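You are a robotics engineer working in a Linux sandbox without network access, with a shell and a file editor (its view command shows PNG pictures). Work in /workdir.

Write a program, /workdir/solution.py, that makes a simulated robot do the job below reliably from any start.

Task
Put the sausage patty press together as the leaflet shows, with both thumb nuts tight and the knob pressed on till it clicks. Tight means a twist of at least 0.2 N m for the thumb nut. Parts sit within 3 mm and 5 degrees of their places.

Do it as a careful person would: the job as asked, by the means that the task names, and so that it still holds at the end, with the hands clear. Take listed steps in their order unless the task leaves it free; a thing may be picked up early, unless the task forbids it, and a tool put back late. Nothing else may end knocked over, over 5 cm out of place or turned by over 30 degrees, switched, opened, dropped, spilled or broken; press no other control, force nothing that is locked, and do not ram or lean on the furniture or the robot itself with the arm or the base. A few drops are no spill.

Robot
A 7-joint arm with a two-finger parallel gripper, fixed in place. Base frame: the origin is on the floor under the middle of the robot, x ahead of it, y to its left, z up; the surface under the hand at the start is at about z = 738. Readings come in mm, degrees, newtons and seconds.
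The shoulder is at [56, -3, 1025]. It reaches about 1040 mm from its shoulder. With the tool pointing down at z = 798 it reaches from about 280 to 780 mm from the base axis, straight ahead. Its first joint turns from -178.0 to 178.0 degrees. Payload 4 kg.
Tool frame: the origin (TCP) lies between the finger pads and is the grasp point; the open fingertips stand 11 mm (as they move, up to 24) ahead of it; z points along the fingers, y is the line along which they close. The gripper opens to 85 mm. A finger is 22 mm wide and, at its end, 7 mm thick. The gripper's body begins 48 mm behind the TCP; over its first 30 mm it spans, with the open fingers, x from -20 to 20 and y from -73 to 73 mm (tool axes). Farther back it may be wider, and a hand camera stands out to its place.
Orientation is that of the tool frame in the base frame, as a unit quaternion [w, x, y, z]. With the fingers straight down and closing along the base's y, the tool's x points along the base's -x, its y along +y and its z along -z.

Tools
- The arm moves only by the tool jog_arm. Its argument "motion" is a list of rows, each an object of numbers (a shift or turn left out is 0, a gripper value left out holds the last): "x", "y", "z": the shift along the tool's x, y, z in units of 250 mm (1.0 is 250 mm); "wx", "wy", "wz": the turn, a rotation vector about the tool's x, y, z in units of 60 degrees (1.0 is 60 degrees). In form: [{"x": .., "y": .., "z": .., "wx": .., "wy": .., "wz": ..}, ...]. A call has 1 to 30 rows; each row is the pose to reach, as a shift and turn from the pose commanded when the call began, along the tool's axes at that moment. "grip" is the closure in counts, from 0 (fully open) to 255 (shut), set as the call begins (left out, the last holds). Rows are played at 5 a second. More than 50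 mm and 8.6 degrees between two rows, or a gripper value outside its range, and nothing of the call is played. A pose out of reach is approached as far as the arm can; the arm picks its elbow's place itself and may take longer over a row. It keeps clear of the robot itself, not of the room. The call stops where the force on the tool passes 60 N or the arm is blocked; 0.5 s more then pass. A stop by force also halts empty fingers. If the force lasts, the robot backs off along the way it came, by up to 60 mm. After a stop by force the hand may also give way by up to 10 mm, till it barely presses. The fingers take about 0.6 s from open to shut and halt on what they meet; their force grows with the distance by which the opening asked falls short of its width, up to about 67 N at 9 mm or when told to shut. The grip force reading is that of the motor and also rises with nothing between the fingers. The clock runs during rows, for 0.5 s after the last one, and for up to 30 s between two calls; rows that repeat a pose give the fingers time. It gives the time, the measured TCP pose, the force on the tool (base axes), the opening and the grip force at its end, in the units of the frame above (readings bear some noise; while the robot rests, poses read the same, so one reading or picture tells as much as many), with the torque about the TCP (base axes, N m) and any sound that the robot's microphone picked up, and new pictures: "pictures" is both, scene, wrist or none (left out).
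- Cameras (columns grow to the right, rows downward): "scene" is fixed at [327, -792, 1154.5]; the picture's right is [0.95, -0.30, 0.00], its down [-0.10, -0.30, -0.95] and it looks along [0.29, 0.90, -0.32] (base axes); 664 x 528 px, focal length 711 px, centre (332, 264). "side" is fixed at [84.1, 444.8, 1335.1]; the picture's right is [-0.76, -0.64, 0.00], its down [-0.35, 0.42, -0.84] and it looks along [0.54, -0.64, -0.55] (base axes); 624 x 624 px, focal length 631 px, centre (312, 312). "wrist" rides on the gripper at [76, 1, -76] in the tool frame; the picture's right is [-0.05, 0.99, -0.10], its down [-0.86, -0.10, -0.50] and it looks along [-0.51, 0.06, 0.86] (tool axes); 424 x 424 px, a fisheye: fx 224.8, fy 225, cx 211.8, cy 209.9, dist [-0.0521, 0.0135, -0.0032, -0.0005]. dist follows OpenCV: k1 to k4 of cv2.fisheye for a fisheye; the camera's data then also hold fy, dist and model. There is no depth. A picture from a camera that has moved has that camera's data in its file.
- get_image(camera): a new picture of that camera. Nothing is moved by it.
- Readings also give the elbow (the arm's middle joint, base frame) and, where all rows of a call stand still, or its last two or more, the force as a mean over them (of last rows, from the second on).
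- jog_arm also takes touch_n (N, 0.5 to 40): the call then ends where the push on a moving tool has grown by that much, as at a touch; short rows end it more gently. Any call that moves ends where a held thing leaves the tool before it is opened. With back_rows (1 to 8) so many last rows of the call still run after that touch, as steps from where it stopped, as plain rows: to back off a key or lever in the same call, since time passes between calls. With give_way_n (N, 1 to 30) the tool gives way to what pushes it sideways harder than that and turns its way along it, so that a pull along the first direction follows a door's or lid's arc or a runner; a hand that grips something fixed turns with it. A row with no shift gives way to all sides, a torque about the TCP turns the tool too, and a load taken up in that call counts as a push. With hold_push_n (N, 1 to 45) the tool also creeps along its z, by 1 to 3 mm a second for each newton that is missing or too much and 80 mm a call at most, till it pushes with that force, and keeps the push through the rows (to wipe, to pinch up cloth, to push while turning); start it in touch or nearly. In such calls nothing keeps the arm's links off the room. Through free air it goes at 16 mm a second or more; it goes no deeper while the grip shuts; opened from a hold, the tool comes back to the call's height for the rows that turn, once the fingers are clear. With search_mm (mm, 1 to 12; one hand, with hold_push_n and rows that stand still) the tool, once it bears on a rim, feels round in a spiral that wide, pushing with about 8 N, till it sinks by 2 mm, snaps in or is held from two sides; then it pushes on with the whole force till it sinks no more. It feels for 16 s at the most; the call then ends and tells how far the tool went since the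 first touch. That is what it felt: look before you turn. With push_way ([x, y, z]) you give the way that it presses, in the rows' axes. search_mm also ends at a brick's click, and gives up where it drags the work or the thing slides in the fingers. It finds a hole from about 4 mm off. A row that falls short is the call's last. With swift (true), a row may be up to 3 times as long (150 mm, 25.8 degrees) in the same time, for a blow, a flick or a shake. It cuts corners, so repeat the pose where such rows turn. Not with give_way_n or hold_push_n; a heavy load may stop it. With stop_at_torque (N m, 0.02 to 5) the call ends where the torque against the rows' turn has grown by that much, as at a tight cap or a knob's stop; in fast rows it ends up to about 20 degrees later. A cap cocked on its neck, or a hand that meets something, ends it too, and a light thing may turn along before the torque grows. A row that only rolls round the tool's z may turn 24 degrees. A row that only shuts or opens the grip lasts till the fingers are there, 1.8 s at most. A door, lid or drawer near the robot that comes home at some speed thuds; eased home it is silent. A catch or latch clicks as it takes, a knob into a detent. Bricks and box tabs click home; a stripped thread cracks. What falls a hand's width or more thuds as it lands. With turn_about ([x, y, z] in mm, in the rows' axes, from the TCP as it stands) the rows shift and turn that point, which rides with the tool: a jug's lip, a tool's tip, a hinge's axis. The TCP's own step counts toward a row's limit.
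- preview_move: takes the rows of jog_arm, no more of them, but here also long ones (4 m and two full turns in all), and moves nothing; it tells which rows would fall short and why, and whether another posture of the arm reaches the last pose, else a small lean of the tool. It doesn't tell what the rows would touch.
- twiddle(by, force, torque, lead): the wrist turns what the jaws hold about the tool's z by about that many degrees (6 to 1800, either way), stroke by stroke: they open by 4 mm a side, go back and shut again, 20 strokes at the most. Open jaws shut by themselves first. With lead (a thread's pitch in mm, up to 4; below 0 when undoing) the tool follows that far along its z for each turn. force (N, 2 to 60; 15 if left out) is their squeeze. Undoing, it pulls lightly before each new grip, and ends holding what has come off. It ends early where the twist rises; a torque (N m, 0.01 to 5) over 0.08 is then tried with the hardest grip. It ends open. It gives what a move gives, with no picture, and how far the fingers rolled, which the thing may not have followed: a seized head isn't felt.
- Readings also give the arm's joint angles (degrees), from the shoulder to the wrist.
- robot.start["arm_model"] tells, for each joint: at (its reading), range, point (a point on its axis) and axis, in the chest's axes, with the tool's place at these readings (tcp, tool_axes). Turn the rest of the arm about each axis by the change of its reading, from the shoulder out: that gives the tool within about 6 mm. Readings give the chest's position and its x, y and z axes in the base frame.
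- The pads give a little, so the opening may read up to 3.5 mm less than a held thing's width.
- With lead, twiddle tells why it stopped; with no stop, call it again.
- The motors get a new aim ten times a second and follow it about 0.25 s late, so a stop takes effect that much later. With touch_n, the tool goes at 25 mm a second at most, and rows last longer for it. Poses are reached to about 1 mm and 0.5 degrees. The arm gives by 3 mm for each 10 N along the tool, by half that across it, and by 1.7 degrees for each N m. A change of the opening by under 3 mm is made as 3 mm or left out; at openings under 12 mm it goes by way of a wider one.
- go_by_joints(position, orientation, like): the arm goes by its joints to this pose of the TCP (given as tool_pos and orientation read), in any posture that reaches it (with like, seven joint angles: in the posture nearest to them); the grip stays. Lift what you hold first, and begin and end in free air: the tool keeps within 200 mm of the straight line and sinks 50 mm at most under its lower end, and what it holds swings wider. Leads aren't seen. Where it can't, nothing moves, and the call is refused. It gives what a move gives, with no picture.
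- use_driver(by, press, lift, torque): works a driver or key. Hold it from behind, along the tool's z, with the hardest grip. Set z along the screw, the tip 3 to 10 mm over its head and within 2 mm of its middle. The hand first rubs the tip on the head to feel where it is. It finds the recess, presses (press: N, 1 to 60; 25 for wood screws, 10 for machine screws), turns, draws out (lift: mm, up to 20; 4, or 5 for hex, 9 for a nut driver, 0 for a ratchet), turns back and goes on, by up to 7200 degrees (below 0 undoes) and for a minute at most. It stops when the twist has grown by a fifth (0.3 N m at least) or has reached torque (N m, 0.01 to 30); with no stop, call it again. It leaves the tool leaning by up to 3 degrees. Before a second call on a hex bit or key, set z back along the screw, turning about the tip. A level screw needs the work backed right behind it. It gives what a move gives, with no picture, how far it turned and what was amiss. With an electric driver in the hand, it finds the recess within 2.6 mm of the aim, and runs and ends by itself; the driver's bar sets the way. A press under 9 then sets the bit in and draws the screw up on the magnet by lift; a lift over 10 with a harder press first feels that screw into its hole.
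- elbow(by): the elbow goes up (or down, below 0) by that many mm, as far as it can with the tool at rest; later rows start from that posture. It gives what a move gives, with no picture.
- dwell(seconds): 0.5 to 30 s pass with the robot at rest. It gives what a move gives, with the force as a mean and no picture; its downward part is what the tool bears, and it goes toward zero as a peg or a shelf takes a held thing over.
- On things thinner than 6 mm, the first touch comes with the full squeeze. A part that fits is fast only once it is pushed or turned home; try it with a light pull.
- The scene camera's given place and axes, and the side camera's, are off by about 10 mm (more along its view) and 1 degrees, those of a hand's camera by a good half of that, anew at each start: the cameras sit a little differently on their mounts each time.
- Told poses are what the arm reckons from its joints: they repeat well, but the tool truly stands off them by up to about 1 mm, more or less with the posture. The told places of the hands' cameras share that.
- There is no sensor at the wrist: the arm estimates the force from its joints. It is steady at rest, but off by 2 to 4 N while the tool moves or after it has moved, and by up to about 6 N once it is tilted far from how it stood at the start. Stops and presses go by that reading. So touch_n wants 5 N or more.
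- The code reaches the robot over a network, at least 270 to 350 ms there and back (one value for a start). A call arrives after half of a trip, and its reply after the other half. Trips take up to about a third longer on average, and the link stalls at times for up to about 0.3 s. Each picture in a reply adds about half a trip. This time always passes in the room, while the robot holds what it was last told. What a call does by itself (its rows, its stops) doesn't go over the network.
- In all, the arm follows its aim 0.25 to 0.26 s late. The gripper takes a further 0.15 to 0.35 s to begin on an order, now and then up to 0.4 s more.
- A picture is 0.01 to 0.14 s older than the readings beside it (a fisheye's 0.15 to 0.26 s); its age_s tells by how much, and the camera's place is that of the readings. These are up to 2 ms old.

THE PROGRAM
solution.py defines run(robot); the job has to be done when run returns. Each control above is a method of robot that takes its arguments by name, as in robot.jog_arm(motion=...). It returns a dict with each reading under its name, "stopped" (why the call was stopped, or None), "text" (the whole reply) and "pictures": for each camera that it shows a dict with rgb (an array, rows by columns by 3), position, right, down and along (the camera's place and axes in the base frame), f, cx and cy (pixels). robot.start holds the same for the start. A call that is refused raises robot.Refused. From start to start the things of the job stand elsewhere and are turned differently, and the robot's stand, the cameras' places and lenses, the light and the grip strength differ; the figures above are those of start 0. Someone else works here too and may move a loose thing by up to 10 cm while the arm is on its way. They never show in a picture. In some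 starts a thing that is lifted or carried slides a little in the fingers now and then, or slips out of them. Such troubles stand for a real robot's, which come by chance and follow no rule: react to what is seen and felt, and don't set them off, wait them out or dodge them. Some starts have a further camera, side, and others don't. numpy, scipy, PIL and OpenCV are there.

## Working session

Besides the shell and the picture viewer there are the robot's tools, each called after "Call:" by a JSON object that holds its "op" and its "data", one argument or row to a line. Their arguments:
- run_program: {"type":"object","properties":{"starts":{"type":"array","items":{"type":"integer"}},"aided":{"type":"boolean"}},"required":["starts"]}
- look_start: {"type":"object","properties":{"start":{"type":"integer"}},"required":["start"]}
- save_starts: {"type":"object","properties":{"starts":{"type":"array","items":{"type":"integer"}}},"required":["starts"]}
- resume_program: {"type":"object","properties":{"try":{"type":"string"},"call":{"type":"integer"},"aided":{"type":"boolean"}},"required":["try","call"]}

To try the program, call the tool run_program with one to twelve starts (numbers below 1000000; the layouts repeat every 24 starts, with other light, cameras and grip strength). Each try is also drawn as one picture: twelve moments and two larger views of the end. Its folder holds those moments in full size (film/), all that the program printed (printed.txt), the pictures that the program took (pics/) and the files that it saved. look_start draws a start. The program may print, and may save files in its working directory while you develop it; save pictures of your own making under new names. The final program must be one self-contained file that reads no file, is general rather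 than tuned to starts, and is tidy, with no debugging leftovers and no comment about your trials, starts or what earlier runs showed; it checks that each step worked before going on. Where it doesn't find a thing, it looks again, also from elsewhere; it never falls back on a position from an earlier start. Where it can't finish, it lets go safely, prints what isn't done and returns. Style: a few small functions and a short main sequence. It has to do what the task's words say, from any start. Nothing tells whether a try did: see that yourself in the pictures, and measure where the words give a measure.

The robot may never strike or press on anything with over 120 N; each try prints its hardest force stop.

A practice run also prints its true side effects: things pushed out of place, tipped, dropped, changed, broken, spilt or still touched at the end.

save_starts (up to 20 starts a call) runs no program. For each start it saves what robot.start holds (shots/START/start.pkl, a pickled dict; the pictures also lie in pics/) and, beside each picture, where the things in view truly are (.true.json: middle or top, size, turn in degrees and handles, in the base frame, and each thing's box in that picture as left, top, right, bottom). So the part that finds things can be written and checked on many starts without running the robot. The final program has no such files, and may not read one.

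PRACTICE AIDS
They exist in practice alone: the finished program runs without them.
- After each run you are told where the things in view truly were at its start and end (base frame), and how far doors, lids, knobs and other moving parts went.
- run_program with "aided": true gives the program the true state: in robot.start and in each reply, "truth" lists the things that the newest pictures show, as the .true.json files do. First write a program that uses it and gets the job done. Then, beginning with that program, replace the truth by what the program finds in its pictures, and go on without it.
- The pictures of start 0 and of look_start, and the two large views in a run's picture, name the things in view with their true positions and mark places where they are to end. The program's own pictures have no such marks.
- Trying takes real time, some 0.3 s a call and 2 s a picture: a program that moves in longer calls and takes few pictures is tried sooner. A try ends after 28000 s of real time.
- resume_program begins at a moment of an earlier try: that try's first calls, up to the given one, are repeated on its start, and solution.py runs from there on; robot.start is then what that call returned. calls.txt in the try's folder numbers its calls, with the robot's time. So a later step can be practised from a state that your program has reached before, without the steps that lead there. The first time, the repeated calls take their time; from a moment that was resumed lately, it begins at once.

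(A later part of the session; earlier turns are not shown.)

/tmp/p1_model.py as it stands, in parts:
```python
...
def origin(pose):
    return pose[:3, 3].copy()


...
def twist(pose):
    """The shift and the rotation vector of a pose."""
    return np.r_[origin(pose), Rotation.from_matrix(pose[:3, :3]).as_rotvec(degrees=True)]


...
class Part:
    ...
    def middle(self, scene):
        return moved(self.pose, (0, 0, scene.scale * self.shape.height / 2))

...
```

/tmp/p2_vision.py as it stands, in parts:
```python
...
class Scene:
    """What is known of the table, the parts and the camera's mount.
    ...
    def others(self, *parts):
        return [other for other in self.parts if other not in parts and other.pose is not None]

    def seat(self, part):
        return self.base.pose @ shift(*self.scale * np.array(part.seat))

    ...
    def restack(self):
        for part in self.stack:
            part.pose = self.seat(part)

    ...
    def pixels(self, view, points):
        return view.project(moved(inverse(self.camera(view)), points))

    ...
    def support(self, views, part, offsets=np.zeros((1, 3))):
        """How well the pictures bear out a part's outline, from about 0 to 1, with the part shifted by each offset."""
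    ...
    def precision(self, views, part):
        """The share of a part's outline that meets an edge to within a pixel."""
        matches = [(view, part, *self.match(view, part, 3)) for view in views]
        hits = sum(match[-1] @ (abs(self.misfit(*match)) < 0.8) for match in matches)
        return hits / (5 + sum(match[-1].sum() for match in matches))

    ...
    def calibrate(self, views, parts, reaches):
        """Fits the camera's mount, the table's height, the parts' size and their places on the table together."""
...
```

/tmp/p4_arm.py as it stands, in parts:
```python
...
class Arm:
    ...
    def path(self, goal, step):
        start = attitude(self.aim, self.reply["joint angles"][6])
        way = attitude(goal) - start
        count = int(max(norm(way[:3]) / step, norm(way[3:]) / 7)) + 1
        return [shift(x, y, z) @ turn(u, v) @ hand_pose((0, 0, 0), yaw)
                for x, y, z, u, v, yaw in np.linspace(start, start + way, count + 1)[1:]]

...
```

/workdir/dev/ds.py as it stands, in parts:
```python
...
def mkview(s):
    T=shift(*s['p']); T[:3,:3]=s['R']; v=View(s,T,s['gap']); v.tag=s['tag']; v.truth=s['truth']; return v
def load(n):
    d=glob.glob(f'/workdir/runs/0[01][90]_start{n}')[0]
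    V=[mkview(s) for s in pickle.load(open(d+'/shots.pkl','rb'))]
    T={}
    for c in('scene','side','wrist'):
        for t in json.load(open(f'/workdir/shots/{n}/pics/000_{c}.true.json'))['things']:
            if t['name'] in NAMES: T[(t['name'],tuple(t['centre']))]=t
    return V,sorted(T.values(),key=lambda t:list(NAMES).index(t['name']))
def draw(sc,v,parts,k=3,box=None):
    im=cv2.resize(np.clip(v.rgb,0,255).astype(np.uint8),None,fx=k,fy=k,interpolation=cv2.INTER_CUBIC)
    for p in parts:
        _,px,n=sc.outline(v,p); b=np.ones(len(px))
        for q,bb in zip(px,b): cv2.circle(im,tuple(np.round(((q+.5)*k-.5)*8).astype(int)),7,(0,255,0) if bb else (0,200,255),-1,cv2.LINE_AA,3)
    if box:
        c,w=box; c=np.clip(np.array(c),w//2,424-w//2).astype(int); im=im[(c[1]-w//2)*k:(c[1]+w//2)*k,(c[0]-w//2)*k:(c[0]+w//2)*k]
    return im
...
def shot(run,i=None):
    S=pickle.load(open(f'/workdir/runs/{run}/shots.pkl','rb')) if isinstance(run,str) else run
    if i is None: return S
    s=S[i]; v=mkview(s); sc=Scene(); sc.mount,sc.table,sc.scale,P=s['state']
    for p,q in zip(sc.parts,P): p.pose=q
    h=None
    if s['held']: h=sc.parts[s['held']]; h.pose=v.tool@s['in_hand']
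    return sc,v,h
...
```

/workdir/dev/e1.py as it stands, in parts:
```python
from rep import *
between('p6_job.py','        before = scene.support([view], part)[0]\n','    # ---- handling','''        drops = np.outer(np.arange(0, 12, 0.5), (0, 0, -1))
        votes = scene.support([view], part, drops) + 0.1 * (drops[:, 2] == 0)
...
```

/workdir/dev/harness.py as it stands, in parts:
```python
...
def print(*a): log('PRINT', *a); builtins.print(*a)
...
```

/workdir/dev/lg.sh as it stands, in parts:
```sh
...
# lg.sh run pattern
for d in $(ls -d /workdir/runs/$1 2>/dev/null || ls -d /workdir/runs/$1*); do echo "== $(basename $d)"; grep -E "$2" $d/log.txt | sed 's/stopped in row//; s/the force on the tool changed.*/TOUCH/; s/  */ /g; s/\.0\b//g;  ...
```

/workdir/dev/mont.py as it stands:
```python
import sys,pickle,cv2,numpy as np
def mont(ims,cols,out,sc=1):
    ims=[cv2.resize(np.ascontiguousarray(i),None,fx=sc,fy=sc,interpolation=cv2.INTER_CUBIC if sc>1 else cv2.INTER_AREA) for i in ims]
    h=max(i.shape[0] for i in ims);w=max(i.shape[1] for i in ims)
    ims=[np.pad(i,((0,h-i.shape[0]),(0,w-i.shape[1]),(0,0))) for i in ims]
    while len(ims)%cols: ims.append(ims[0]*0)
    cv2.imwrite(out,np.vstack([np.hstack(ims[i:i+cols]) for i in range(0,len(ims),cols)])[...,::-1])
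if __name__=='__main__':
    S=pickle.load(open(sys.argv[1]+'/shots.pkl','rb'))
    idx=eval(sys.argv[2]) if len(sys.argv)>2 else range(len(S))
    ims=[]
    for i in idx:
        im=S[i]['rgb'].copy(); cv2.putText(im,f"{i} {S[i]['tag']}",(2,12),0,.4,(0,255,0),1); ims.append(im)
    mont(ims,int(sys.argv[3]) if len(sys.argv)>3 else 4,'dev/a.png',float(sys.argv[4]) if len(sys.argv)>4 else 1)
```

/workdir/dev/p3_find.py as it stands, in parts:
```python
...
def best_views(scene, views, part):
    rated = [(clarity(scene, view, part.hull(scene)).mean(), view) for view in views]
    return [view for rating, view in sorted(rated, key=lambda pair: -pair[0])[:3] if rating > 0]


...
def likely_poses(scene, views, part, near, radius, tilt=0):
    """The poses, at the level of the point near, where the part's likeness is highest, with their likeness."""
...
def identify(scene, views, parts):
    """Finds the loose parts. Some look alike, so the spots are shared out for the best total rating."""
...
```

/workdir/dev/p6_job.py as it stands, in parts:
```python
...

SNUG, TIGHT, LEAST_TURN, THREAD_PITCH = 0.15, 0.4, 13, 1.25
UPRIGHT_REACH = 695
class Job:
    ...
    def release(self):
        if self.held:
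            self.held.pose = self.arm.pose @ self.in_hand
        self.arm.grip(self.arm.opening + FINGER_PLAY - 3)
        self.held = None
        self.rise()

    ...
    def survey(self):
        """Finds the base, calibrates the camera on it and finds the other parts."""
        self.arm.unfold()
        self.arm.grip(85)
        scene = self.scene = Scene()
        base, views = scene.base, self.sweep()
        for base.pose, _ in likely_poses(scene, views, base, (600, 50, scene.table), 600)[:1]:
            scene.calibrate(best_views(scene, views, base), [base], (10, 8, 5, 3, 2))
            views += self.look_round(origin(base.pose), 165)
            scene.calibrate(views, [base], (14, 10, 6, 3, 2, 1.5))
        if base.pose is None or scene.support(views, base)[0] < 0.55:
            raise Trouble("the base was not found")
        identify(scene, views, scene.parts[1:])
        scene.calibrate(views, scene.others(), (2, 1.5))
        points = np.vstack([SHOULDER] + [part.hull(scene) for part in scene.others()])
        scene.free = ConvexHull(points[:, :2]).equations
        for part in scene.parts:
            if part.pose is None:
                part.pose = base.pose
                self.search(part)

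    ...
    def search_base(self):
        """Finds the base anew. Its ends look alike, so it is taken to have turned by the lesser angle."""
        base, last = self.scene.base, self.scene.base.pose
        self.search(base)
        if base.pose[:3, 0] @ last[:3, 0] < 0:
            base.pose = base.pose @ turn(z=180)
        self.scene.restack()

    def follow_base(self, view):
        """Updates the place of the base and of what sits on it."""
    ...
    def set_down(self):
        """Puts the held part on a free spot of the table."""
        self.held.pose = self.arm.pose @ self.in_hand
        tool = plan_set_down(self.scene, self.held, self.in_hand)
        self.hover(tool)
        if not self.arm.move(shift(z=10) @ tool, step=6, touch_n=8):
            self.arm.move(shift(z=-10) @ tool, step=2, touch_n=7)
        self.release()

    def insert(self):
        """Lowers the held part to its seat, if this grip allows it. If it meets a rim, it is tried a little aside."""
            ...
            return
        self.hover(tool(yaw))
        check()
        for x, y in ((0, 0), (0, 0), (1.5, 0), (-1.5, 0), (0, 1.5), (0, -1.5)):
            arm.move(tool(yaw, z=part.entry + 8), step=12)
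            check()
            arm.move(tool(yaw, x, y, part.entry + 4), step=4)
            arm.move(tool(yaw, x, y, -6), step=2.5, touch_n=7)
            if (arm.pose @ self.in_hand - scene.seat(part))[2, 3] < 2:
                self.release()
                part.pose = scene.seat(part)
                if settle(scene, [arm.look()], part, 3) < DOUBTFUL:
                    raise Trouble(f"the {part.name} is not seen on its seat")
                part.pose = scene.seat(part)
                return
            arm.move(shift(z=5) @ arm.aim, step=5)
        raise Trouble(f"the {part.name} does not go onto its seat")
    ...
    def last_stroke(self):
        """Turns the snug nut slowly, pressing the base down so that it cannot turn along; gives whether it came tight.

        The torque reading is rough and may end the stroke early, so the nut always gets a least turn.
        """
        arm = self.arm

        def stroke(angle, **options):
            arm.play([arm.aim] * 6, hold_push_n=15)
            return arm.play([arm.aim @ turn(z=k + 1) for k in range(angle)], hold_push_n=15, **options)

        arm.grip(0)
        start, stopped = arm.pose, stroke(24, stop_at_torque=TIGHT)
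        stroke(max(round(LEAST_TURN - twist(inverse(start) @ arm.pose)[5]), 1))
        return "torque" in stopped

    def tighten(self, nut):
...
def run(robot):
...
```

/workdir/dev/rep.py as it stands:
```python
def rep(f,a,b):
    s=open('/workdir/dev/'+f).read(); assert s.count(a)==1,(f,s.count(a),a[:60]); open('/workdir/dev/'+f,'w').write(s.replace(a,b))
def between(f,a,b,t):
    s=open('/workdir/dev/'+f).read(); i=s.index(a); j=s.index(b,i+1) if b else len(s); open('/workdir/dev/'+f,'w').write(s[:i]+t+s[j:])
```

Call:
{"op": "run_program", "data": {
  "starts": [1008,1009,1010,1011,1012,1013,1014,1015,1016,1017,1018,1019]
}}

```text
start 1008: the program ran to its end; ended at 1226 s after 451 calls; force stops 0; side effects: none; picture: runs/026_start1008/film.png
truly, at the start (base frame, mm): press base middle [533.0, 10.0, 790.0], turned -160.0 degrees; grooved disc middle [713.0, 87.0, 745.0], turned 108.0 degrees; patty ring middle [731.0, -54.0, 755.0], turned -10.0 degrees; plunger middle [526.0, 171.0, 790.0], turned 13.0 degrees; cross bar middle [695.0, -231.0, 745.0], turned 3.0 degrees; thumb nut middle [431.0, -124.0, 746.0], turned -105.0 degrees; thumb nut middle [565.0, -123.0, 746.0], turned -166.0 degrees; press knob middle [632.0, -111.0, 755.0], turned -117.0 degrees; sausage patty middle [579.0, -387.0, 748.0], turned -137.0 degrees; sausage patty middle [651.0, -364.0, 748.0], turned -67.0 degrees; biscuit bottom middle [602.0, -460.0, 749.0], turned -162.0 degrees; small sheet pan middle [663.0, -400.0, 742.0], turned -72.0 degrees; biscuit bottom middle [675.0, -437.0, 749.0], turned -92.0 degrees
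truly, at the end (base frame, mm): press base middle [533.0, 10.0, 790.0], turned -160.0 degrees; grooved disc middle [534.0, 10.0, 762.0], turned -155.0 degrees; patty ring middle [534.0, 11.0, 773.0], turned 40.0 degrees; plunger middle [535.0, 10.0, 819.0], turned 4.0 degrees; cross bar middle [534.0, 10.0, 821.0], turned 20.0 degrees; thumb nut middle [480.0, -9.0, 836.0], turned -152.0 degrees; thumb nut middle [587.0, 29.0, 836.0], turned 156.0 degrees; press knob middle [535.0, 10.0, 876.0], turned -95.0 degrees
Trying again: the knob has slid in the fingers.
Trying again: the knob has slid in the fingers.
Trying again: the knob has slid in the fingers.
Trying again: the held thing left the tool.
Trying again: the knob has slid in the fingers.
The press is put together: both nuts are tight and the knob has clicked.

start 1009: the program ran to its end; ended at 819 s after 290 calls; force stops 0; side effects: none; picture: runs/026_start1009/film.png
truly, at the start (base frame, mm): press base middle [626.0, 115.0, 785.0], turned -117.0 degrees; grooved disc middle [494.0, 22.0, 741.0], turned 36.0 degrees; patty ring middle [763.0, 60.0, 752.0], turned 3.0 degrees; plunger middle [480.0, 179.0, 785.0], turned -21.0 degrees; cross bar middle [739.0, -70.0, 742.0], turned 34.0 degrees; thumb nut middle [424.0, -22.0, 743.0], turned -177.0 degrees; thumb nut middle [539.0, 291.0, 743.0], turned -86.0 degrees; press knob middle [570.0, -49.0, 751.0], turned 103.0 degrees
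truly, at the end (base frame, mm): press base middle [626.0, 115.0, 785.0], turned -117.0 degrees; grooved disc middle [627.0, 116.0, 758.0], turned -23.0 degrees; patty ring middle [627.0, 116.0, 768.0], turned 19.0 degrees; plunger middle [628.0, 116.0, 814.0], turned -18.0 degrees; cross bar middle [627.0, 116.0, 816.0], turned 63.0 degrees; thumb nut middle [601.0, 66.0, 829.0], turned -73.0 degrees; thumb nut middle [652.0, 165.0, 829.0], turned 108.0 degrees; press knob middle [628.0, 116.0, 869.0], turned 136.0 degrees; sausage patty middle [586.0, -189.0, 745.0], turned -154.0 degrees; sausage patty middle [666.0, -187.0, 745.0], turned -84.0 degrees; leaflet middle [922.0, 212.0, 862.0], turned -93.0 degrees; sausage patty middle [747.0, -186.0, 745.0], turned -14.0 degrees; small sheet pan middle [667.0, -225.0, 739.0], turned -89.0 degrees
The press is put together: both nuts are tight and the knob has clicked.

start 1010: the program ran to its end; ended at 938 s after 354 calls; force stops 0; side effects: none; picture: runs/026_start1010/film.png
truly, at the start (base frame, mm): press base middle [610.0, 183.0, 794.0], turned 8.0 degrees; grooved disc middle [804.0, 323.0, 749.0], turned -54.0 degrees; patty ring middle [577.0, 14.0, 760.0], turned 128.0 degrees; plunger middle [691.0, 373.0, 794.0], turned -56.0 degrees; cross bar middle [732.0, 50.0, 749.0], turned -37.0 degrees; thumb nut middle [604.0, 348.0, 750.0], turned -88.0 degrees; thumb nut middle [471.0, -6.0, 750.0], turned -131.0 degrees; press knob middle [480.0, 285.0, 759.0], turned -150.0 degrees; sausage patty middle [643.0, -110.0, 752.0], turned -156.0 degrees; sausage patty middle [721.0, -111.0, 752.0], turned -86.0 degrees; biscuit bottom middle [641.0, -185.0, 753.0], turned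 179.0 degrees; small sheet pan middle [721.0, -148.0, 746.0], turned -91.0 degrees; sausage patty middle [800.0, -112.0, 752.0], turned -16.0 degrees
truly, at the end (base frame, mm): press base middle [610.0, 183.0, 794.0], turned 9.0 degrees; grooved disc middle [610.0, 183.0, 766.0], turned 26.0 degrees; patty ring middle [611.0, 184.0, 777.0], turned 87.0 degrees; plunger middle [611.0, 184.0, 823.0], turned -62.0 degrees; cross bar middle [611.0, 184.0, 825.0], turned 9.0 degrees; thumb nut middle [666.0, 192.0, 840.0], turned 133.0 degrees; thumb nut middle [553.0, 175.0, 840.0], turned 63.0 degrees; press knob middle [611.0, 184.0, 880.0], turned -96.0 degrees; sausage patty middle [643.0, -110.0, 752.0], turned -156.0 degrees; sausage patty middle [721.0, -111.0, 752.0], turned -86.0 degrees; biscuit bottom middle [641.0, -185.0, 753.0], turned 179.0 degrees
The press is put together: both nuts are tight and the knob has clicked.

start 1011: the program ran to its end; ended at 948 s after 330 calls; force stops 0; side effects: none; picture: runs/026_start1011/film.png
truly, at the start (base frame, mm): press base middle [585.0, -101.0, 791.0], turned -119.0 degrees; grooved disc middle [478.0, -286.0, 747.0], turned -68.0 degrees; patty ring middle [747.0, 56.0, 757.0], turned 122.0 degrees; plunger middle [582.0, 82.0, 791.0], turned 169.0 degrees; cross bar middle [726.0, -164.0, 747.0], turned -121.0 degrees; thumb nut middle [447.0, -108.0, 748.0], turned -23.0 degrees; thumb nut middle [465.0, 143.0, 748.0], turned 18.0 degrees; press knob middle [629.0, -257.0, 757.0], turned 66.0 degrees; biscuit bottom middle [553.0, -409.0, 751.0], turned 162.0 degrees; sausage patty middle [576.0, -337.0, 751.0], turned -173.0 degrees; biscuit bottom middle [629.0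, -433.0, 751.0], turned -128.0 degrees; small sheet pan middle [641.0, -398.0, 744.0], turned -108.0 degrees; sausage patty middle [652.0, -362.0, 751.0], turned -103.0 degrees
truly, at the end (base frame, mm): press base middle [585.0, -101.0, 791.0], turned -119.0 degrees; grooved disc middle [586.0, -101.0, 764.0], turned -174.0 degrees; patty ring middle [586.0, -101.0, 774.0], turned 169.0 degrees; plunger middle [586.0, -100.0, 821.0], turned 138.0 degrees; cross bar middle [585.0, -100.0, 823.0], turned -119.0 degrees; thumb nut middle [557.0, -150.0, 837.0], turned -51.0 degrees; thumb nut middle [613.0, -51.0, 837.0], turned 28.0 degrees; press knob middle [586.0, -100.0, 877.0], turned -38.0 degrees; sausage patty middle [576.0, -337.0, 751.0], turned -173.0 degrees; sausage patty middle [652.0, -362.0, 751.0], turned -103.0 degrees; biscuit bottom middle [553.0, -409.0, 751.0], turned 162.0 degrees; leaflet middle [905.0, -66.0, 871.0], turned -93.0 degrees; small sheet pan middle [641.0, -398.0, 744.0], turned -108.0 degrees
Trying again: the hand did not get down to the second thumb nut.
The press is put together: both nuts are tight and the knob has clicked.

start 1012: the program ran to its end; ended at 5003 s after 2583 calls; force stops 0; side effects: none; picture: runs/026_start1012/film.png
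truly, at the start (base frame, mm): press base middle [585.0, 282.0, 794.0], turned -85.0 degrees; grooved disc middle [575.0, 478.0, 748.0], turned 31.0 degrees; patty ring middle [478.0, 303.0, 759.0], turned -142.0 degrees; plunger middle [694.0, 444.0, 794.0], turned -146.0 degrees; cross bar middle [758.0, 197.0, 748.0], turned 97.0 degrees; thumb nut middle [643.0, 25.0, 749.0], turned -24.0 degrees; thumb nut middle [467.0, 212.0, 749.0], turned -94.0 degrees; press knob middle [449.0, 118.0, 758.0], turned -69.0 degrees; sausage patty middle [577.0, -49.0, 752.0], turned -155.0 degrees; sausage patty middle [658.0, -49.0, 752.0], turned -85.0 degrees; biscuit bottom middle [576.0, -125.0, 753.0], turned 180.0 degrees; small sheet pan middle [658.0, -88.0, 745.0], turned -90.0 degrees
truly, at the end (base frame, mm): press base middle [562.0, 267.0, 794.0], turned -91.0 degrees; grooved disc middle [562.0, 267.0, 765.0], turned 149.0 degrees; patty ring middle [563.0, 267.0, 777.0], turned -81.0 degrees; plunger middle [562.0, 267.0, 825.0], turned -169.0 degrees; cross bar middle [562.0, 267.0, 827.0], turned 90.0 degrees; thumb nut middle [561.0, 208.0, 842.0], turned -69.0 degrees; thumb nut middle [563.0, 326.0, 842.0], turned 170.0 degrees; press knob middle [559.0, 87.0, 758.0], turned 11.0 degrees; sausage patty middle [577.0, -49.0, 752.0], turned -155.0 degrees; sausage patty middle [658.0, -49.0, 752.0], turned -85.0 degrees; small sheet pan middle [658.0, -88.0, 745.0], turned -90.0 degrees; biscuit bottom middle [576.0, -125.0, 753.0], turned 180.0 degrees; sausage patty middle [740.0, -50.0, 752.0], turned -15.0 degrees; biscuit bottom middle [658.0, -126.0, 753.0], turned -110.0 degrees; biscuit bottom middle [739.0, -127.0, 753.0], turned -40.0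 degrees; leaflet middle [919.0, 302.0, 864.0], turned -96.0 degrees
Trying again: the cross bar does not go onto its seat.
Trying again: the cross bar does not go onto its seat.
Trying again: the cross bar does not go onto its seat.
Trying again: the cross bar does not go onto its seat.
Trying again: the cross bar does not go onto its seat.
Trying again: the cross bar does not go onto its seat.
Trying again: the cross bar does not go onto its seat.
Trying again: the cross bar does not go onto its seat.
Trying again: the cross bar does not go onto its seat.
Trying again: the cross bar does not go onto its seat.
Trying again: the cross bar does not go onto its seat.
Trying again: the cross bar does not go onto its seat.
Trying again: the first thumb nut does not go onto its seat.
Trying again: the first thumb nut does not go onto its seat.
Trying again: the first thumb nut does not go onto its seat.
Trying again: the second thumb nut does not go onto its seat.
Trying again: the second thumb nut does not go onto its seat.
Trying again: the knob does not go onto its seat.
Trying again: the knob does not go onto its seat.
Trying again: the knob does not go onto its seat.
Trying again: the knob does not go onto its seat.
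Trying again: the knob does not go onto its seat.
Trying again: the knob does not go onto its seat.
Trying again: the knob does not go onto its seat.
Trying again: the knob does not go onto its seat.
Trying again: the knob does not go onto its seat.
Trying again: the knob does not go onto its seat.
Trying again: the knob does not go onto its seat.
Trying again: the knob does not go onto its seat.
Trying again: the knob does not go onto its seat.
Trying again: the knob does not go onto its seat.
Not done: the knob could not be put on. Parts not on the press: knob.

start 1013: the program ran to its end; ended at 853 s after 284 calls; force stops 0; side effects: none; picture: runs/026_start1013/film.png
truly, at the start (base frame, mm): press base middle [529.0, 303.0, 790.0], turned 167.0 degrees; grooved disc middle [544.0, 121.0, 744.0], turned 46.0 degrees; patty ring middle [535.0, 52.0, 755.0], turned 157.0 degrees; plunger middle [579.0, 458.0, 790.0], turned 12.0 degrees; cross bar middle [661.0, 362.0, 744.0], turned -88.0 degrees; thumb nut middle [760.0, -27.0, 745.0], turned -126.0 degrees; thumb nut middle [654.0, 221.0, 745.0], turned 175.0 degrees; press knob middle [665.0, 92.0, 755.0], turned -54.0 degrees; biscuit bottom middle [568.0, -149.0, 748.0], turned 165.0 degrees; sausage patty middle [588.0, -73.0, 747.0], turned -170.0 degrees; biscuit bottom middle [642.0, -168.0, 748.0], turned -125.0 degrees; sausage patty middle [662.0, -92.0, 747.0], turned -100.0 degrees; small sheet pan middle [652.0, -130.0, 741.0], turned -105.0 degrees; biscuit bottom middle [717.0, -187.0, 748.0], turned -55.0 degrees; sausage patty middle [736.0, -112.0, 747.0], turned -30.0 degrees
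truly, at the end (base frame, mm): press base middle [528.0, 303.0, 790.0], turned 167.0 degrees; grooved disc middle [529.0, 303.0, 761.0], turned 3.0 degrees; patty ring middle [529.0, 304.0, 773.0], turned -172.0 degrees; plunger middle [529.0, 304.0, 821.0], turned -1.0 degrees; cross bar middle [528.0, 304.0, 823.0], turned 167.0 degrees; thumb nut middle [586.0, 290.0, 837.0], turned 67.0 degrees; thumb nut middle [471.0, 317.0, 837.0], turned 38.0 degrees; press knob middle [529.0, 304.0, 879.0], turned -37.0 degrees; sausage patty middle [588.0, -73.0, 747.0], turned -170.0 degrees
The press is put together: both nuts are tight and the knob has clicked.

start 1014: the program ran to its end; ended at 1190 s after 447 calls; force stops 0; side effects: none; picture: runs/026_start1014/film.png
truly, at the start (base frame, mm): press base middle [658.0, 270.0, 801.0], turned 157.0 degrees; grooved disc middle [777.0, 29.0, 756.0], turned 64.0 degrees; patty ring middle [522.0, -105.0, 767.0], turned 111.0 degrees; plunger middle [660.0, 370.0, 801.0], turned 23.0 degrees; cross bar middle [660.0, 49.0, 756.0], turned -39.0 degrees; thumb nut middle [559.0, 428.0, 757.0], turned -100.0 degrees; thumb nut middle [537.0, 116.0, 757.0], turned -2.0 degrees; press knob middle [491.0, 311.0, 766.0], turned -14.0 degrees; sausage patty middle [673.0, -122.0, 760.0], turned 179.0 degrees
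truly, at the end (base frame, mm): press base middle [658.0, 270.0, 801.0], turned 157.0 degrees; grooved disc middle [659.0, 270.0, 773.0], turned 41.0 degrees; patty ring middle [659.0, 270.0, 784.0], turned 144.0 degrees; plunger middle [660.0, 271.0, 830.0], turned -5.0 degrees; cross bar middle [659.0, 271.0, 832.0], turned -22.0 degrees; thumb nut middle [606.0, 292.0, 847.0], turned -81.0 degrees; thumb nut middle [711.0, 248.0, 847.0], turned 13.0 degrees; press knob middle [660.0, 271.0, 887.0], turned -22.0 degrees; leaflet middle [966.0, 197.0, 875.0], turned -88.0 degrees
Trying again: the held thing left the tool.
Trying again: the held thing left the tool.
Trying again: the held thing left the tool.
The press is put together: both nuts are tight and the knob has clicked.

start 1015: the program ran to its end; ended at 909 s after 301 calls; force stops 0; side effects: none; picture: runs/026_start1015/film.png
truly, at the start (base frame, mm): press base middle [552.0, 323.0, 797.0], turned 45.0 degrees; grooved disc middle [670.0, 60.0, 751.0], turned -112.0 degrees; patty ring middle [735.0, 101.0, 762.0], turned -119.0 degrees; plunger middle [729.0, 404.0, 797.0], turned -163.0 degrees; cross bar middle [472.0, 148.0, 752.0], turned -105.0 degrees; thumb nut middle [783.0, 248.0, 753.0], turned -105.0 degrees; thumb nut middle [690.0, 170.0, 753.0], turned 148.0 degrees; press knob middle [506.0, 518.0, 762.0], turned 85.0 degrees
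truly, at the end (base frame, mm): press base middle [552.0, 323.0, 797.0], turned 44.0 degrees; grooved disc middle [552.0, 324.0, 768.0], turned -36.0 degrees; patty ring middle [552.0, 324.0, 779.0], turned -120.0 degrees; plunger middle [553.0, 324.0, 827.0], turned -163.0 degrees; cross bar middle [552.0, 324.0, 828.0], turned -136.0 degrees; thumb nut middle [593.0, 364.0, 843.0], turned -75.0 degrees; thumb nut middle [511.0, 283.0, 843.0], turned 163.0 degrees; press knob middle [553.0, 324.0, 884.0], turned -171.0 degrees; sausage patty middle [575.0, -42.0, 755.0], turned -162.0 degrees
Trying again: the hand did not get down to the first thumb nut.
Trying again: the hand did not get down to the second thumb nut.
The press is put together: both nuts are tight and the knob has clicked.

start 1016: the program ran to its end; ended at 997 s after 325 calls; force stops 0; side effects: none; picture: runs/026_start1016/film.png
truly, at the start (base frame, mm): press base middle [623.0, 203.0, 798.0], turned -89.0 degrees; grooved disc middle [748.0, 144.0, 754.0], turned -155.0 degrees; patty ring middle [486.0, 330.0, 764.0], turned -125.0 degrees; plunger middle [490.0, 537.0, 798.0], turned -11.0 degrees; cross bar middle [679.0, 380.0, 754.0], turned -100.0 degrees; thumb nut middle [497.0, 190.0, 755.0], turned 7.0 degrees; thumb nut middle [568.0, 457.0, 755.0], turned -169.0 degrees; press knob middle [595.0, 545.0, 764.0], turned 90.0 degrees
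truly, at the end (base frame, mm): press base middle [624.0, 203.0, 798.0], turned -89.0 degrees; grooved disc middle [624.0, 203.0, 770.0], turned 117.0 degrees; patty ring middle [624.0, 203.0, 781.0], turned 176.0 degrees; plunger middle [625.0, 203.0, 826.0], turned -40.0 degrees; cross bar middle [624.0, 203.0, 828.0], turned -89.0 degrees; thumb nut middle [624.0, 147.0, 842.0], turned 34.0 degrees; thumb nut middle [623.0, 259.0, 842.0], turned -118.0 degrees; press knob middle [625.0, 203.0, 882.0], turned 46.0 degrees; sausage patty middle [568.0, -13.0, 757.0], turned -165.0 degrees; sausage patty middle [647.0, -27.0, 757.0], turned -95.0 degrees; biscuit bottom middle [554.0, -89.0, 759.0], turned 170.0 degrees; small sheet pan middle [640.0, -65.0, 751.0], turned -100.0 degrees; sausage patty middle [726.0, -41.0, 757.0], turned -25.0 degrees; biscuit bottom middle [633.0, -103.0, 759.0], turned -120.0 degrees; leaflet middle [891.0, 304.0, 871.0], turned -86.0 degrees; biscuit bottom middle [713.0, -117.0, 759.0], turned -50.0 degrees
Trying again: the hand did not get down to the second thumb nut.
The press is put together: both nuts are tight and the knob has clicked.

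start 1017: the program ran to its end; ended at 903 s after 300 calls; force stops 0; side effects: none; picture: runs/026_start1017/film.png
truly, at the start (base frame, mm): press base middle [623.0, 188.0, 794.0], turned 152.0 degrees; grooved disc middle [528.0, 385.0, 750.0], turned 121.0 degrees; patty ring middle [616.0, 81.0, 761.0], turned 87.0 degrees; plunger middle [636.0, 388.0, 794.0], turned -134.0 degrees; cross bar middle [782.0, 60.0, 750.0], turned 123.0 degrees; thumb nut middle [695.0, 40.0, 751.0], turned -135.0 degrees; thumb nut middle [748.0, 3.0, 751.0], turned -43.0 degrees; press knob middle [776.0, 251.0, 760.0], turned -53.0 degrees
truly, at the end (base frame, mm): press base middle [624.0, 187.0, 794.0], turned 151.0 degrees; grooved disc middle [624.0, 188.0, 767.0], turned -162.0 degrees; patty ring middle [625.0, 188.0, 777.0], turned 89.0 degrees; plunger middle [625.0, 187.0, 822.0], turned -163.0 degrees; cross bar middle [624.0, 187.0, 824.0], turned 150.0 degrees; thumb nut middle [575.0, 214.0, 838.0], turned -10.0 degrees; thumb nut middle [672.0, 160.0, 838.0], turned -18.0 degrees; press knob middle [625.0, 187.0, 877.0], turned -53.0 degrees; sausage patty middle [740.0, -124.0, 755.0], turned 17.0 degrees; sausage patty middle [671.0, -168.0, 755.0], turned -53.0 degrees
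The press is put together: both nuts are tight and the knob has clicked.

start 1018: the program ran to its end; ended at 1042 s after 370 calls; force stops 0; side effects: none; picture: runs/026_start1018/film.png
truly, at the start (base frame, mm): press base middle [654.0, 353.0, 786.0], turned 170.0 degrees; grooved disc middle [532.0, 559.0, 741.0], turned 75.0 degrees; patty ring middle [455.0, 286.0, 752.0], turned -69.0 degrees; plunger middle [409.0, 521.0, 786.0], turned 78.0 degrees; cross bar middle [671.0, 527.0, 741.0], turned 104.0 degrees; thumb nut middle [716.0, 198.0, 742.0], turned -159.0 degrees; thumb nut middle [572.0, 104.0, 742.0], turned -82.0 degrees; press knob middle [640.0, 179.0, 751.0], turned 16.0 degrees; sausage patty middle [558.0, -1.0, 745.0], turned -131.0 degrees; biscuit bottom middle [589.0, -69.0, 745.0], turned -156.0 degrees; sausage patty middle [633.0, 33.0, 745.0], turned -61.0 degrees; biscuit bottom middle [664.0, -35.0, 745.0], turned -86.0 degrees; small sheet pan middle [648.0, -1.0, 738.0], turned -66.0 degrees; sausage patty middle [707.0, 67.0, 745.0], turned 9.0 degrees; biscuit bottom middle [738.0, -1.0, 745.0], turned -16.0 degrees; freezer tray middle [556.0, -307.0, 742.0], turned -52.0 degrees
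truly, at the end (base frame, mm): press base middle [622.0, 340.0, 786.0], turned 161.0 degrees; grooved disc middle [622.0, 340.0, 758.0], turned 23.0 degrees; patty ring middle [622.0, 341.0, 769.0], turned -88.0 degrees; plunger middle [623.0, 341.0, 815.0], turned 29.0 degrees; cross bar middle [622.0, 341.0, 817.0], turned -20.0 degrees; thumb nut middle [568.0, 359.0, 831.0], turned -91.0 degrees; thumb nut middle [675.0, 322.0, 831.0], turned -147.0 degrees; press knob middle [623.0, 341.0, 871.0], turned 27.0 degrees; leaflet middle [880.0, 369.0, 866.0], turned -84.0 degrees; sausage patty middle [633.0, 33.0, 745.0], turned -61.0 degrees; sausage patty middle [707.0, 67.0, 745.0], turned 9.0 degrees; sausage patty middle [558.0, -1.0, 745.0], turned -131.0 degrees; small sheet pan middle [648.0, -1.0, 738.0], turned -66.0 degrees; biscuit bottom middle [664.0, -35.0, 745.0], turned -86.0 degrees; biscuit bottom middle [738.0, -1.0, 745.0], turned -16.0 degrees
Trying again: the grooved disc is not between the fingers.
Trying again: the held thing left the tool.
The press is put together: both nuts are tight and the knob has clicked.

start 1019: the program ran to its end; ended at 1259 s after 515 calls; force stops 0; side effects: none; picture: runs/026_start1019/film.png
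truly, at the start (base frame, mm): press base middle [452.0, 352.0, 794.0], turned -22.0 degrees; grooved disc middle [624.0, 333.0, 750.0], turned 13.0 degrees; patty ring middle [712.0, 209.0, 760.0], turned 155.0 degrees; plunger middle [733.0, 481.0, 794.0], turned 120.0 degrees; cross bar middle [717.0, 45.0, 750.0], turned 128.0 degrees; thumb nut middle [635.0, 461.0, 751.0], turned -115.0 degrees; thumb nut middle [496.0, -32.0, 751.0], turned -71.0 degrees; press knob middle [564.0, 236.0, 760.0], turned -19.0 degrees; biscuit bottom middle [593.0, -175.0, 755.0], turned -177.0 degrees; sausage patty middle [589.0, -96.0, 754.0], turned -152.0 degrees; biscuit bottom middle [673.0, -170.0, 755.0], turned -107.0 degrees; sausage patty middle [669.0, -92.0, 754.0], turned -82.0 degrees; small sheet pan middle [671.0, -131.0, 748.0], turned -87.0 degrees; freezer tray middle [565.0, -403.0, 751.0], turned -93.0 degrees
truly, at the end (base frame, mm): press base middle [452.0, 352.0, 794.0], turned -22.0 degrees; grooved disc middle [453.0, 352.0, 766.0], turned 81.0 degrees; patty ring middle [453.0, 352.0, 777.0], turned 163.0 degrees; plunger middle [453.0, 353.0, 822.0], turned 147.0 degrees; cross bar middle [453.0, 352.0, 824.0], turned 158.0 degrees; thumb nut middle [401.0, 373.0, 838.0], turned -146.0 degrees; thumb nut middle [504.0, 332.0, 838.0], turned 110.0 degrees; press knob middle [453.0, 353.0, 877.0], turned 34.0 degrees
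Trying again: the held thing left the tool.
Trying again: the held thing left the tool.
Trying again: the first thumb nut has slid in the fingers.
The press is put together: both nuts are tight and the knob has clicked.
```

```bash
cd /workdir/dev; grep -h '^ *table' ../runs/026_start1012/log.txt ../runs/018_start4/log.txt | cut -c1-110; f() { sed -E 's/ +/ /g; s/ j \[[^]]*\]//; s/d\(tool\)//; s/jog_arm //; s/: the force on.*//; s/stopped in //; s/\| was//'; }; awk '/> put_on cross/{f=1} f' ../runs/026_start1012/log.txt | grep -E '#|settle' | f | head -14; echo; awk '/> put_on knob/{f=1} f' ../runs/026_start1012/log.txt | grep -E '#|settle'| f | head -14;  echo; awk '/> put_on knob/{f=1} f' ../runs/018_start4/log.txt | grep -E '#'| f | head -3
```

```text
 table 741.8209258203907 scale 0.959979122219337 [-4.1  1.5  0.5 -0.1  0.  -0.9] [array([585.2, 281.7]), array
 table 741.64812557893 scale 0.9827941735384494 [-2.7 -1.3 12.4 -0.   0.2 -0.4] [array([584.7, 282.1]), array(
 settle cross bar v27 0.48->0.89  [-1.6 3.1 -0. ] rot 0.0 
 #108 t 210 {'grip': 255} [758.7, 197.0, 768.9] F [0.9, -0.6, 1.0] T [0.02, 0.03, 0.12] gap 27.7 None 
 settle cross bar v28 0.62->0.78  [ 2.1 -0.4 0.3] rot 0.4 
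 settle cross bar v29 0.69->0.67  [-1.5 -0.2 -0.3] rot 0.0  
 settle cross bar v30 0.67->0.67  [ 0. -0.1 0. ] rot 0.0  
 settle base v30 0.85->0.84  [-0.7 -1. -0.1] rot 0.1 
 settle cross bar v31 0.68->0.68  [-0.2 -0.1 -0. ] rot 0.0  
 settle base v31 0.85->0.86  [0. 0.2 0. ] rot 0.1 
 #121 t 227 {'touch_n': 7} [586.6, 277.8, 905.9] F [-0.1, -1.1, 1.5] T [0.21, 0.01, 0.1] gap 27.7 row 5
 settle cross bar v32 0.66->0.69  [-0.8 0.1 -0.1] rot 0.0  
 settle base v32 0.88->0.88  [ 0.1 -0. 0. ] rot 0.0 
 #127 t 235 {'touch_n': 7} [585.8, 277.8, 905.7] F [0.6, -1.7, 2.4] T [0.33, -0.07, 0.15] gap 27.7 row 5
 settle cross bar v33 0.66->0.66  [0.1 0.1 0. ] rot 0.0  
 settle base v33 0.88->0.87  [-0.2 0.1 -0. ] rot 0.0 

 settle knob v320 0.51->0.86  [-2.7 2.2 0. ] rot 0.0 
 #1569 t 3140 {'grip': 255} [450.6, 119.3, 779.1] F [-1.0, -0.3, 1.3] T [0.12, -0.17, 0.29] gap 39.3 None 
 settle knob v321 0.49->0.69  [ 1.8 0.2 -0. ] rot 0.0 
 settle knob v321 0.19->0.30  [-4.4 -3.9 0. ] rot 0.0 
 settle knob v322 0.64->0.60  [-0.4 0.2 0. ] rot 0.0  
 settle knob v323 0.66->0.66  [ 0.1 0.5 -0. ] rot 0.0  
 settle base v323 0.56->0.67  [-0.7 0.1 0. ] rot 2.2 
 settle knob v324 0.66->0.60  [ 0.6 0.6 -0. ] rot 0.0  
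 settle base v324 0.67->0.67  [-0.1 0.4 0. ] rot 0.1 
 #1582 t 3158 {'touch_n': 7} [565.0, 268.2, 905.6] F [-0.4, -0.5, 1.6] T [0.13, -0.15, -0.04] gap 39.3 row 9
 settle knob v325 0.64->0.66  [ 0.2 0.5 -0. ] rot 0.0  
 settle base v325 0.69->0.69  [ 0.1 -0.3 0. ] rot 0.0 
 #1588 t 3167 {'touch_n': 7} [564.0, 267.2, 905.6] F [0.1, -1.3, 2.0] T [0.32, -0.2, 0.06] gap 39.3 row 8
 settle knob v326 0.68->0.67  [ 0.3 0.5 -0. ] rot 0.0  

 #241 t 811 {'grip': 255} [450.2, 118.6, 779.4] F [-0.2, -2.0, -0.6] T [0.29, 0.0, -0.07] gap 39.2 None 
 #254 t 831 {'touch_n': 7} [585.6, 283.8, 905.9] F [0.8, -3.4, 1.8] T [0.57, 0.16, 0.0] gap 39.2 row 9
 #259 t 837 {'grip': 255} [585.2, 283.2, 941.1] F [0.5, -3.0, -0.8] T [0.64, 0.04, -0.1] gap 0.0 None 
```

```bash
cd /workdir/dev; cat > t30.py <<'E'
from ds import *
S=shot('026_start1012')[:40]; pickle.dump(S,open('/tmp/s1012.pkl','wb')); j=[s['tag'] for s in S].count('survey'); V=[mkview(s) for s in S[:j]]
sc=Scene(); b=sc.base
def pr(t): print(t,'%.1f %.3f'%(sc.table,sc.scale),twist(sc.mount),origin(b.pose)[:2],np.array([sc.support([v],b)[0] for v in V]),'prec %.2f'%sc.precision(V,b))
b.pose=likely_poses(sc,V[:5],b,(600,50,sc.table),600)[0][0]; pr('init')
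sc.calibrate(best_views(sc,V[:5],b),[b],(10,8,5,3,2)); pr('c1')
sc.calibrate(V,[b],(14,10,6,3,2,1.5)); pr('c2')
identify(sc,V,sc.parts[1:]); sc.calibrate(V,sc.others(),(2,1.5)); pr('c3')
ims=[draw(sc,v,sc.others(),3,(sc.pixels(v,b.middle(sc)),170)) for v in V[3:9]]; mont(ims,3,'a.png',.9)
for k in range(2): sc.calibrate(V,sc.others(),(8,6,4,3,2,1.5)); pr('c4')
E
python3 t30.py
```

```text
init 738.0 0.960 [0. 0. 0. 0. 0. 0.] [587.5 277.5] [0.32 0.31 0.53 0.7  0.52 0.12 0.58 0.34 0.52] prec 0.35
c1 739.3 0.976 [-0.33 -0.01  0.18 -0.07  0.39 -0.79] [587.45 275.5 ] [0.62 0.54 0.73 0.75 0.71 0.06 0.52 0.32 0.45] prec 0.45
c2 741.8 0.944 [-3.86  0.28  5.52 -0.35  0.1  -0.86] [585.31 281.65] [0.66 0.49 0.59 0.76 0.65 0.78 0.75 0.69 0.69] prec 0.73
c3 741.8 0.960 [-4.14  1.51  0.5  -0.14  0.02 -0.86] [585.19 281.7 ] [0.62 0.56 0.71 0.75 0.66 0.75 0.75 0.71 0.7 ] prec 0.71
c4 741.4 0.981 [-4.47  2.28 -4.45  0.01  0.   -0.84] [585.14 281.95] [0.67 0.58 0.69 0.76 0.73 0.75 0.75 0.72 0.72] prec 0.78
c4 741.4 0.981 [-4.47  2.3  -4.49  0.01  0.   -0.84] [585.14 281.95] [0.67 0.58 0.68 0.76 0.73 0.75 0.75 0.72 0.71] prec 0.78
```

View /workdir/dev/a.png

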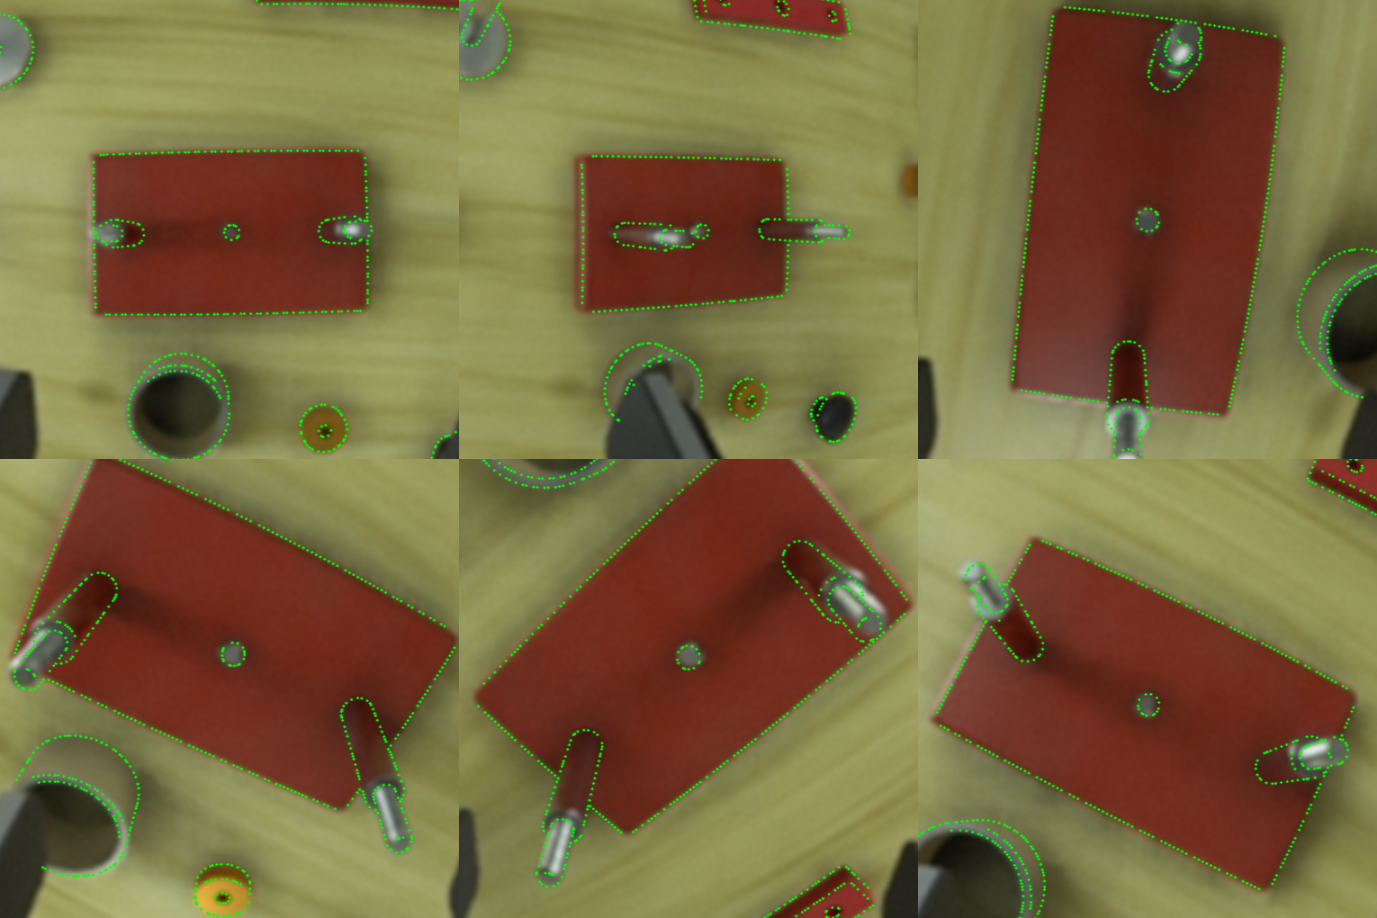

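```bash
cd /workdir/dev; cat > t31.py <<'E'
# survey calibration errors: short vs long all-parts schedule
from ds import *
import os
from multiprocessing import Pool
def one(run):
    f=f'/tmp/sv_{run}.pkl'
    if not os.path.exists(f): pickle.dump([s for s in shot(run) if s['tag']=='survey'],open(f,'wb'))
    V=[mkview(s) for s in pickle.load(open(f,'rb'))]; n=int(run.split('start')[1])%24
    t=[t for c in('scene','side','wrist') for t in json.load(open(f'/workdir/shots/{n}/pics/000_{c}.true.json'))['things'] if t['name']=='press base'][0]
    sc=Scene(); b=sc.base; o=[]
    def pr(): o.extend([sc.table-t['foot_top_z'][0],100*(sc.scale-t['size'][0]/170)])
    b.pose=likely_poses(sc,V[:5],b,(600,50,sc.table),600)[0][0]
    sc.calibrate(best_views(sc,V[:5],b),[b],(10,8,5,3,2)); sc.calibrate(V,[b],(14,10,6,3,2,1.5)); pr(); s=sc.support(V,b)[0]
    identify(sc,V,sc.parts[1:]); st=(sc.mount,sc.table,sc.scale,[p.pose for p in sc.parts])
    for R in((2,1.5),(8,6,4,3,2,1.5),(6,5,4,3,3,2,2,1.5,1.5)):
        sc.mount,sc.table,sc.scale,P=st
        for p,q in zip(sc.parts,P): p.pose=q
        sc.calibrate(V,sc.others(),R); pr()
    return o+[s,len(sc.others())]
cv2.setNumThreads(1); runs=[r for r in sorted(os.listdir('../runs')) if r[:3] in sys.argv[1:]]
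with Pool(2) as P: R=np.array(P.map(one,runs))
for r,x in zip(runs,R):
    if abs(x[2:8:2]-.7).max()>1.8 or abs(x[1:8:2]).max()>1 or x[-1]<8: print(r,x)
for f in(np.mean,np.std,np.min,np.max): print(f.__name__,f(R,0))
E
time OMP_NUM_THREADS=1 python3 t31.py 018 019 025 026
```

```text
019_start13 [ 2.65 -0.01  2.62  0.11  2.62  0.11  2.65  0.11  0.79  8.  ]
019_start16 [ 1.64 -1.36  1.18 -0.2   1.21 -0.11  1.19 -0.09  0.78  8.  ]
019_start8 [-1.11 -0.44 -1.12 -0.44 -1.1  -0.48 -1.11 -0.43  0.78  8.  ]
026_start1012 [ 0.77 -4.43  0.82 -2.83  0.34 -0.73  0.33 -0.72  0.71  8.  ]
mean [ 0.65 -0.39  0.56 -0.25  0.57 -0.21  0.54 -0.19  0.76  8.  ]
std [0.74 0.77 0.71 0.51 0.72 0.3  0.72 0.29 0.03 0.  ]
min [-1.11 -4.43 -1.12 -2.83 -1.1  -1.   -1.11 -0.95  0.69  8.  ]
max [2.65 0.22 2.62 0.35 2.62 0.33 2.65 0.37 0.81 8.  ]
real	6m55.154s
user	12m10.834s
sys	0m17.716s
```

```bash
cd /workdir/dev; f() { sed -E 's/ +/ /g; s/ T \[[^]]*\]//; s/ j \[[^]]*\]//; s/d\(tool\)//; s/jog_arm //; s/: the force on.*//; s/stopped in //; s/\| was//; s/\{.by.*\}//' | cut -c1-140; }; for n in 1011 1015 1016; do grep -B3 'did not get down' ../runs/026_start$n/log.txt | grep -v PRINT| f; done; grep -B3 'has slid' ../runs/026_start1008/log.txt | grep settle | f
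```

```text
 #257 t 806 {'hold_push_n': 15} [618.5, -52.8, 853.3] F [0.4, 0.8, 14.4] gap 27.7 None 
 #258 t 808 {'hold_push_n': 15} [618.5, -52.9, 853.2] F [-0.2, 0.9, 15.6] gap 27.7 None 
 #260 t 811 {'touch_n': 8} [616.3, -52.7, 851.8] F [-1.3, -0.3, -0.6] gap 42.2 row 2
 #167 t 473 {'hold_push_n': 15} [514.5, 283.5, 859.1] F [2.0, -6.3, 15.0] gap 28.1 None 
 #168 t 474 {'hold_push_n': 15} [514.6, 283.5, 859.2] F [2.4, -4.6, 15.7] gap 28.1 None 
 #170 t 477 {'touch_n': 8} [514.3, 284.0, 857.3] F [-0.2, -1.1, 1.0] gap 41.9 row 3
--
 #230 t 768 {'hold_push_n': 15} [596.4, 364.4, 859.1] F [1.5, -4.2, 15.4] gap 27.5 None 
 #231 t 769 {'hold_push_n': 15} [596.4, 364.4, 859.1] F [1.3, -4.6, 16.4] gap 27.5 None 
 #233 t 772 {'touch_n': 8} [595.2, 364.4, 857.5] F [1.5, -0.3, 0.2] gap 41.9 row 2
 #255 t 858 {'hold_push_n': 15} [624.2, 258.2, 858.9] F [-1.5, -0.3, 14.8] gap 26.7 None 
 #256 t 859 {'hold_push_n': 15} [624.3, 258.2, 859.0] F [-1.9, 0.0, 13.4] gap 26.7 None 
 #258 t 862 {'touch_n': 8} [624.8, 258.8, 857.1] F [-2.4, -1.1, 3.2] gap 42.0 row 2
 settle knob v48 0.80->0.79  [-0.1 -0.1 -0. ] rot 0.0 
 settle knob v48 0.11->0.26  [-4. 5. 0.] rot 0.0 
 settle knob v49 0.17->0.57  [ 4.2 -1.6 -0. ] rot 0.0  
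 settle knob v56 0.78->0.82  [-0.2 0.4 -0. ] rot 0.0 
 settle knob v56 0.08->0.28  [-3.5 5.5 -0. ] rot 0.0 
 settle knob v57 0.43->0.67  [ 3.2 -1.1 0. ] rot 0.0  
 settle knob v65 0.84->0.85  [0.1 0.2 0. ] rot 0.0  
 settle knob v66 0.29->0.56  [3.7 1. 0. ] rot 0.0  
 settle knob v81 0.80->0.81  [0.1 0. 0. ] rot 0.0  
 settle knob v82 0.38->0.72  [ 1.8 -0.2 -0. ] rot 0.0  
```

```bash
cd /workdir/dev; cat > e.py <<'E'
from rep import *
rep('p6_job.py','scene.others(), (2, 1.5))','scene.others(), (8, 6, 4, 3, 2, 1.5))')
rep('p6_job.py','scene.seat(part))[2, 3] < 2:','scene.seat(part))[2, 3] < min(0.45 * part.entry, 6.5):')
rep('p6_job.py','= 0.15, 0.4, 13,','= 0.15, 0.3, 13,')
rep('p6_job.py','''        return "torque" in stopped
''','''        self.release()
        return "torque" in stopped
''')
rep('p6_job.py','''                scene.restack()
                return self.release()
''','''                return scene.restack()
''')
E
python3 e.py; cat > s_.py <<'E'
from ds import *
S=shot('026_start1008'); ims=[]
for i in (48,49,56,57,65,66,81,82):
    sc,v,h=shot(S,i); p=sc.parts[7]; ims.append(draw(sc,v,[p],2,(sc.pixels(v,p.middle(sc)),150)))
mont(ims,4,'a.png',1)
E
python3 s_.py
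```

```text
(no output)
```

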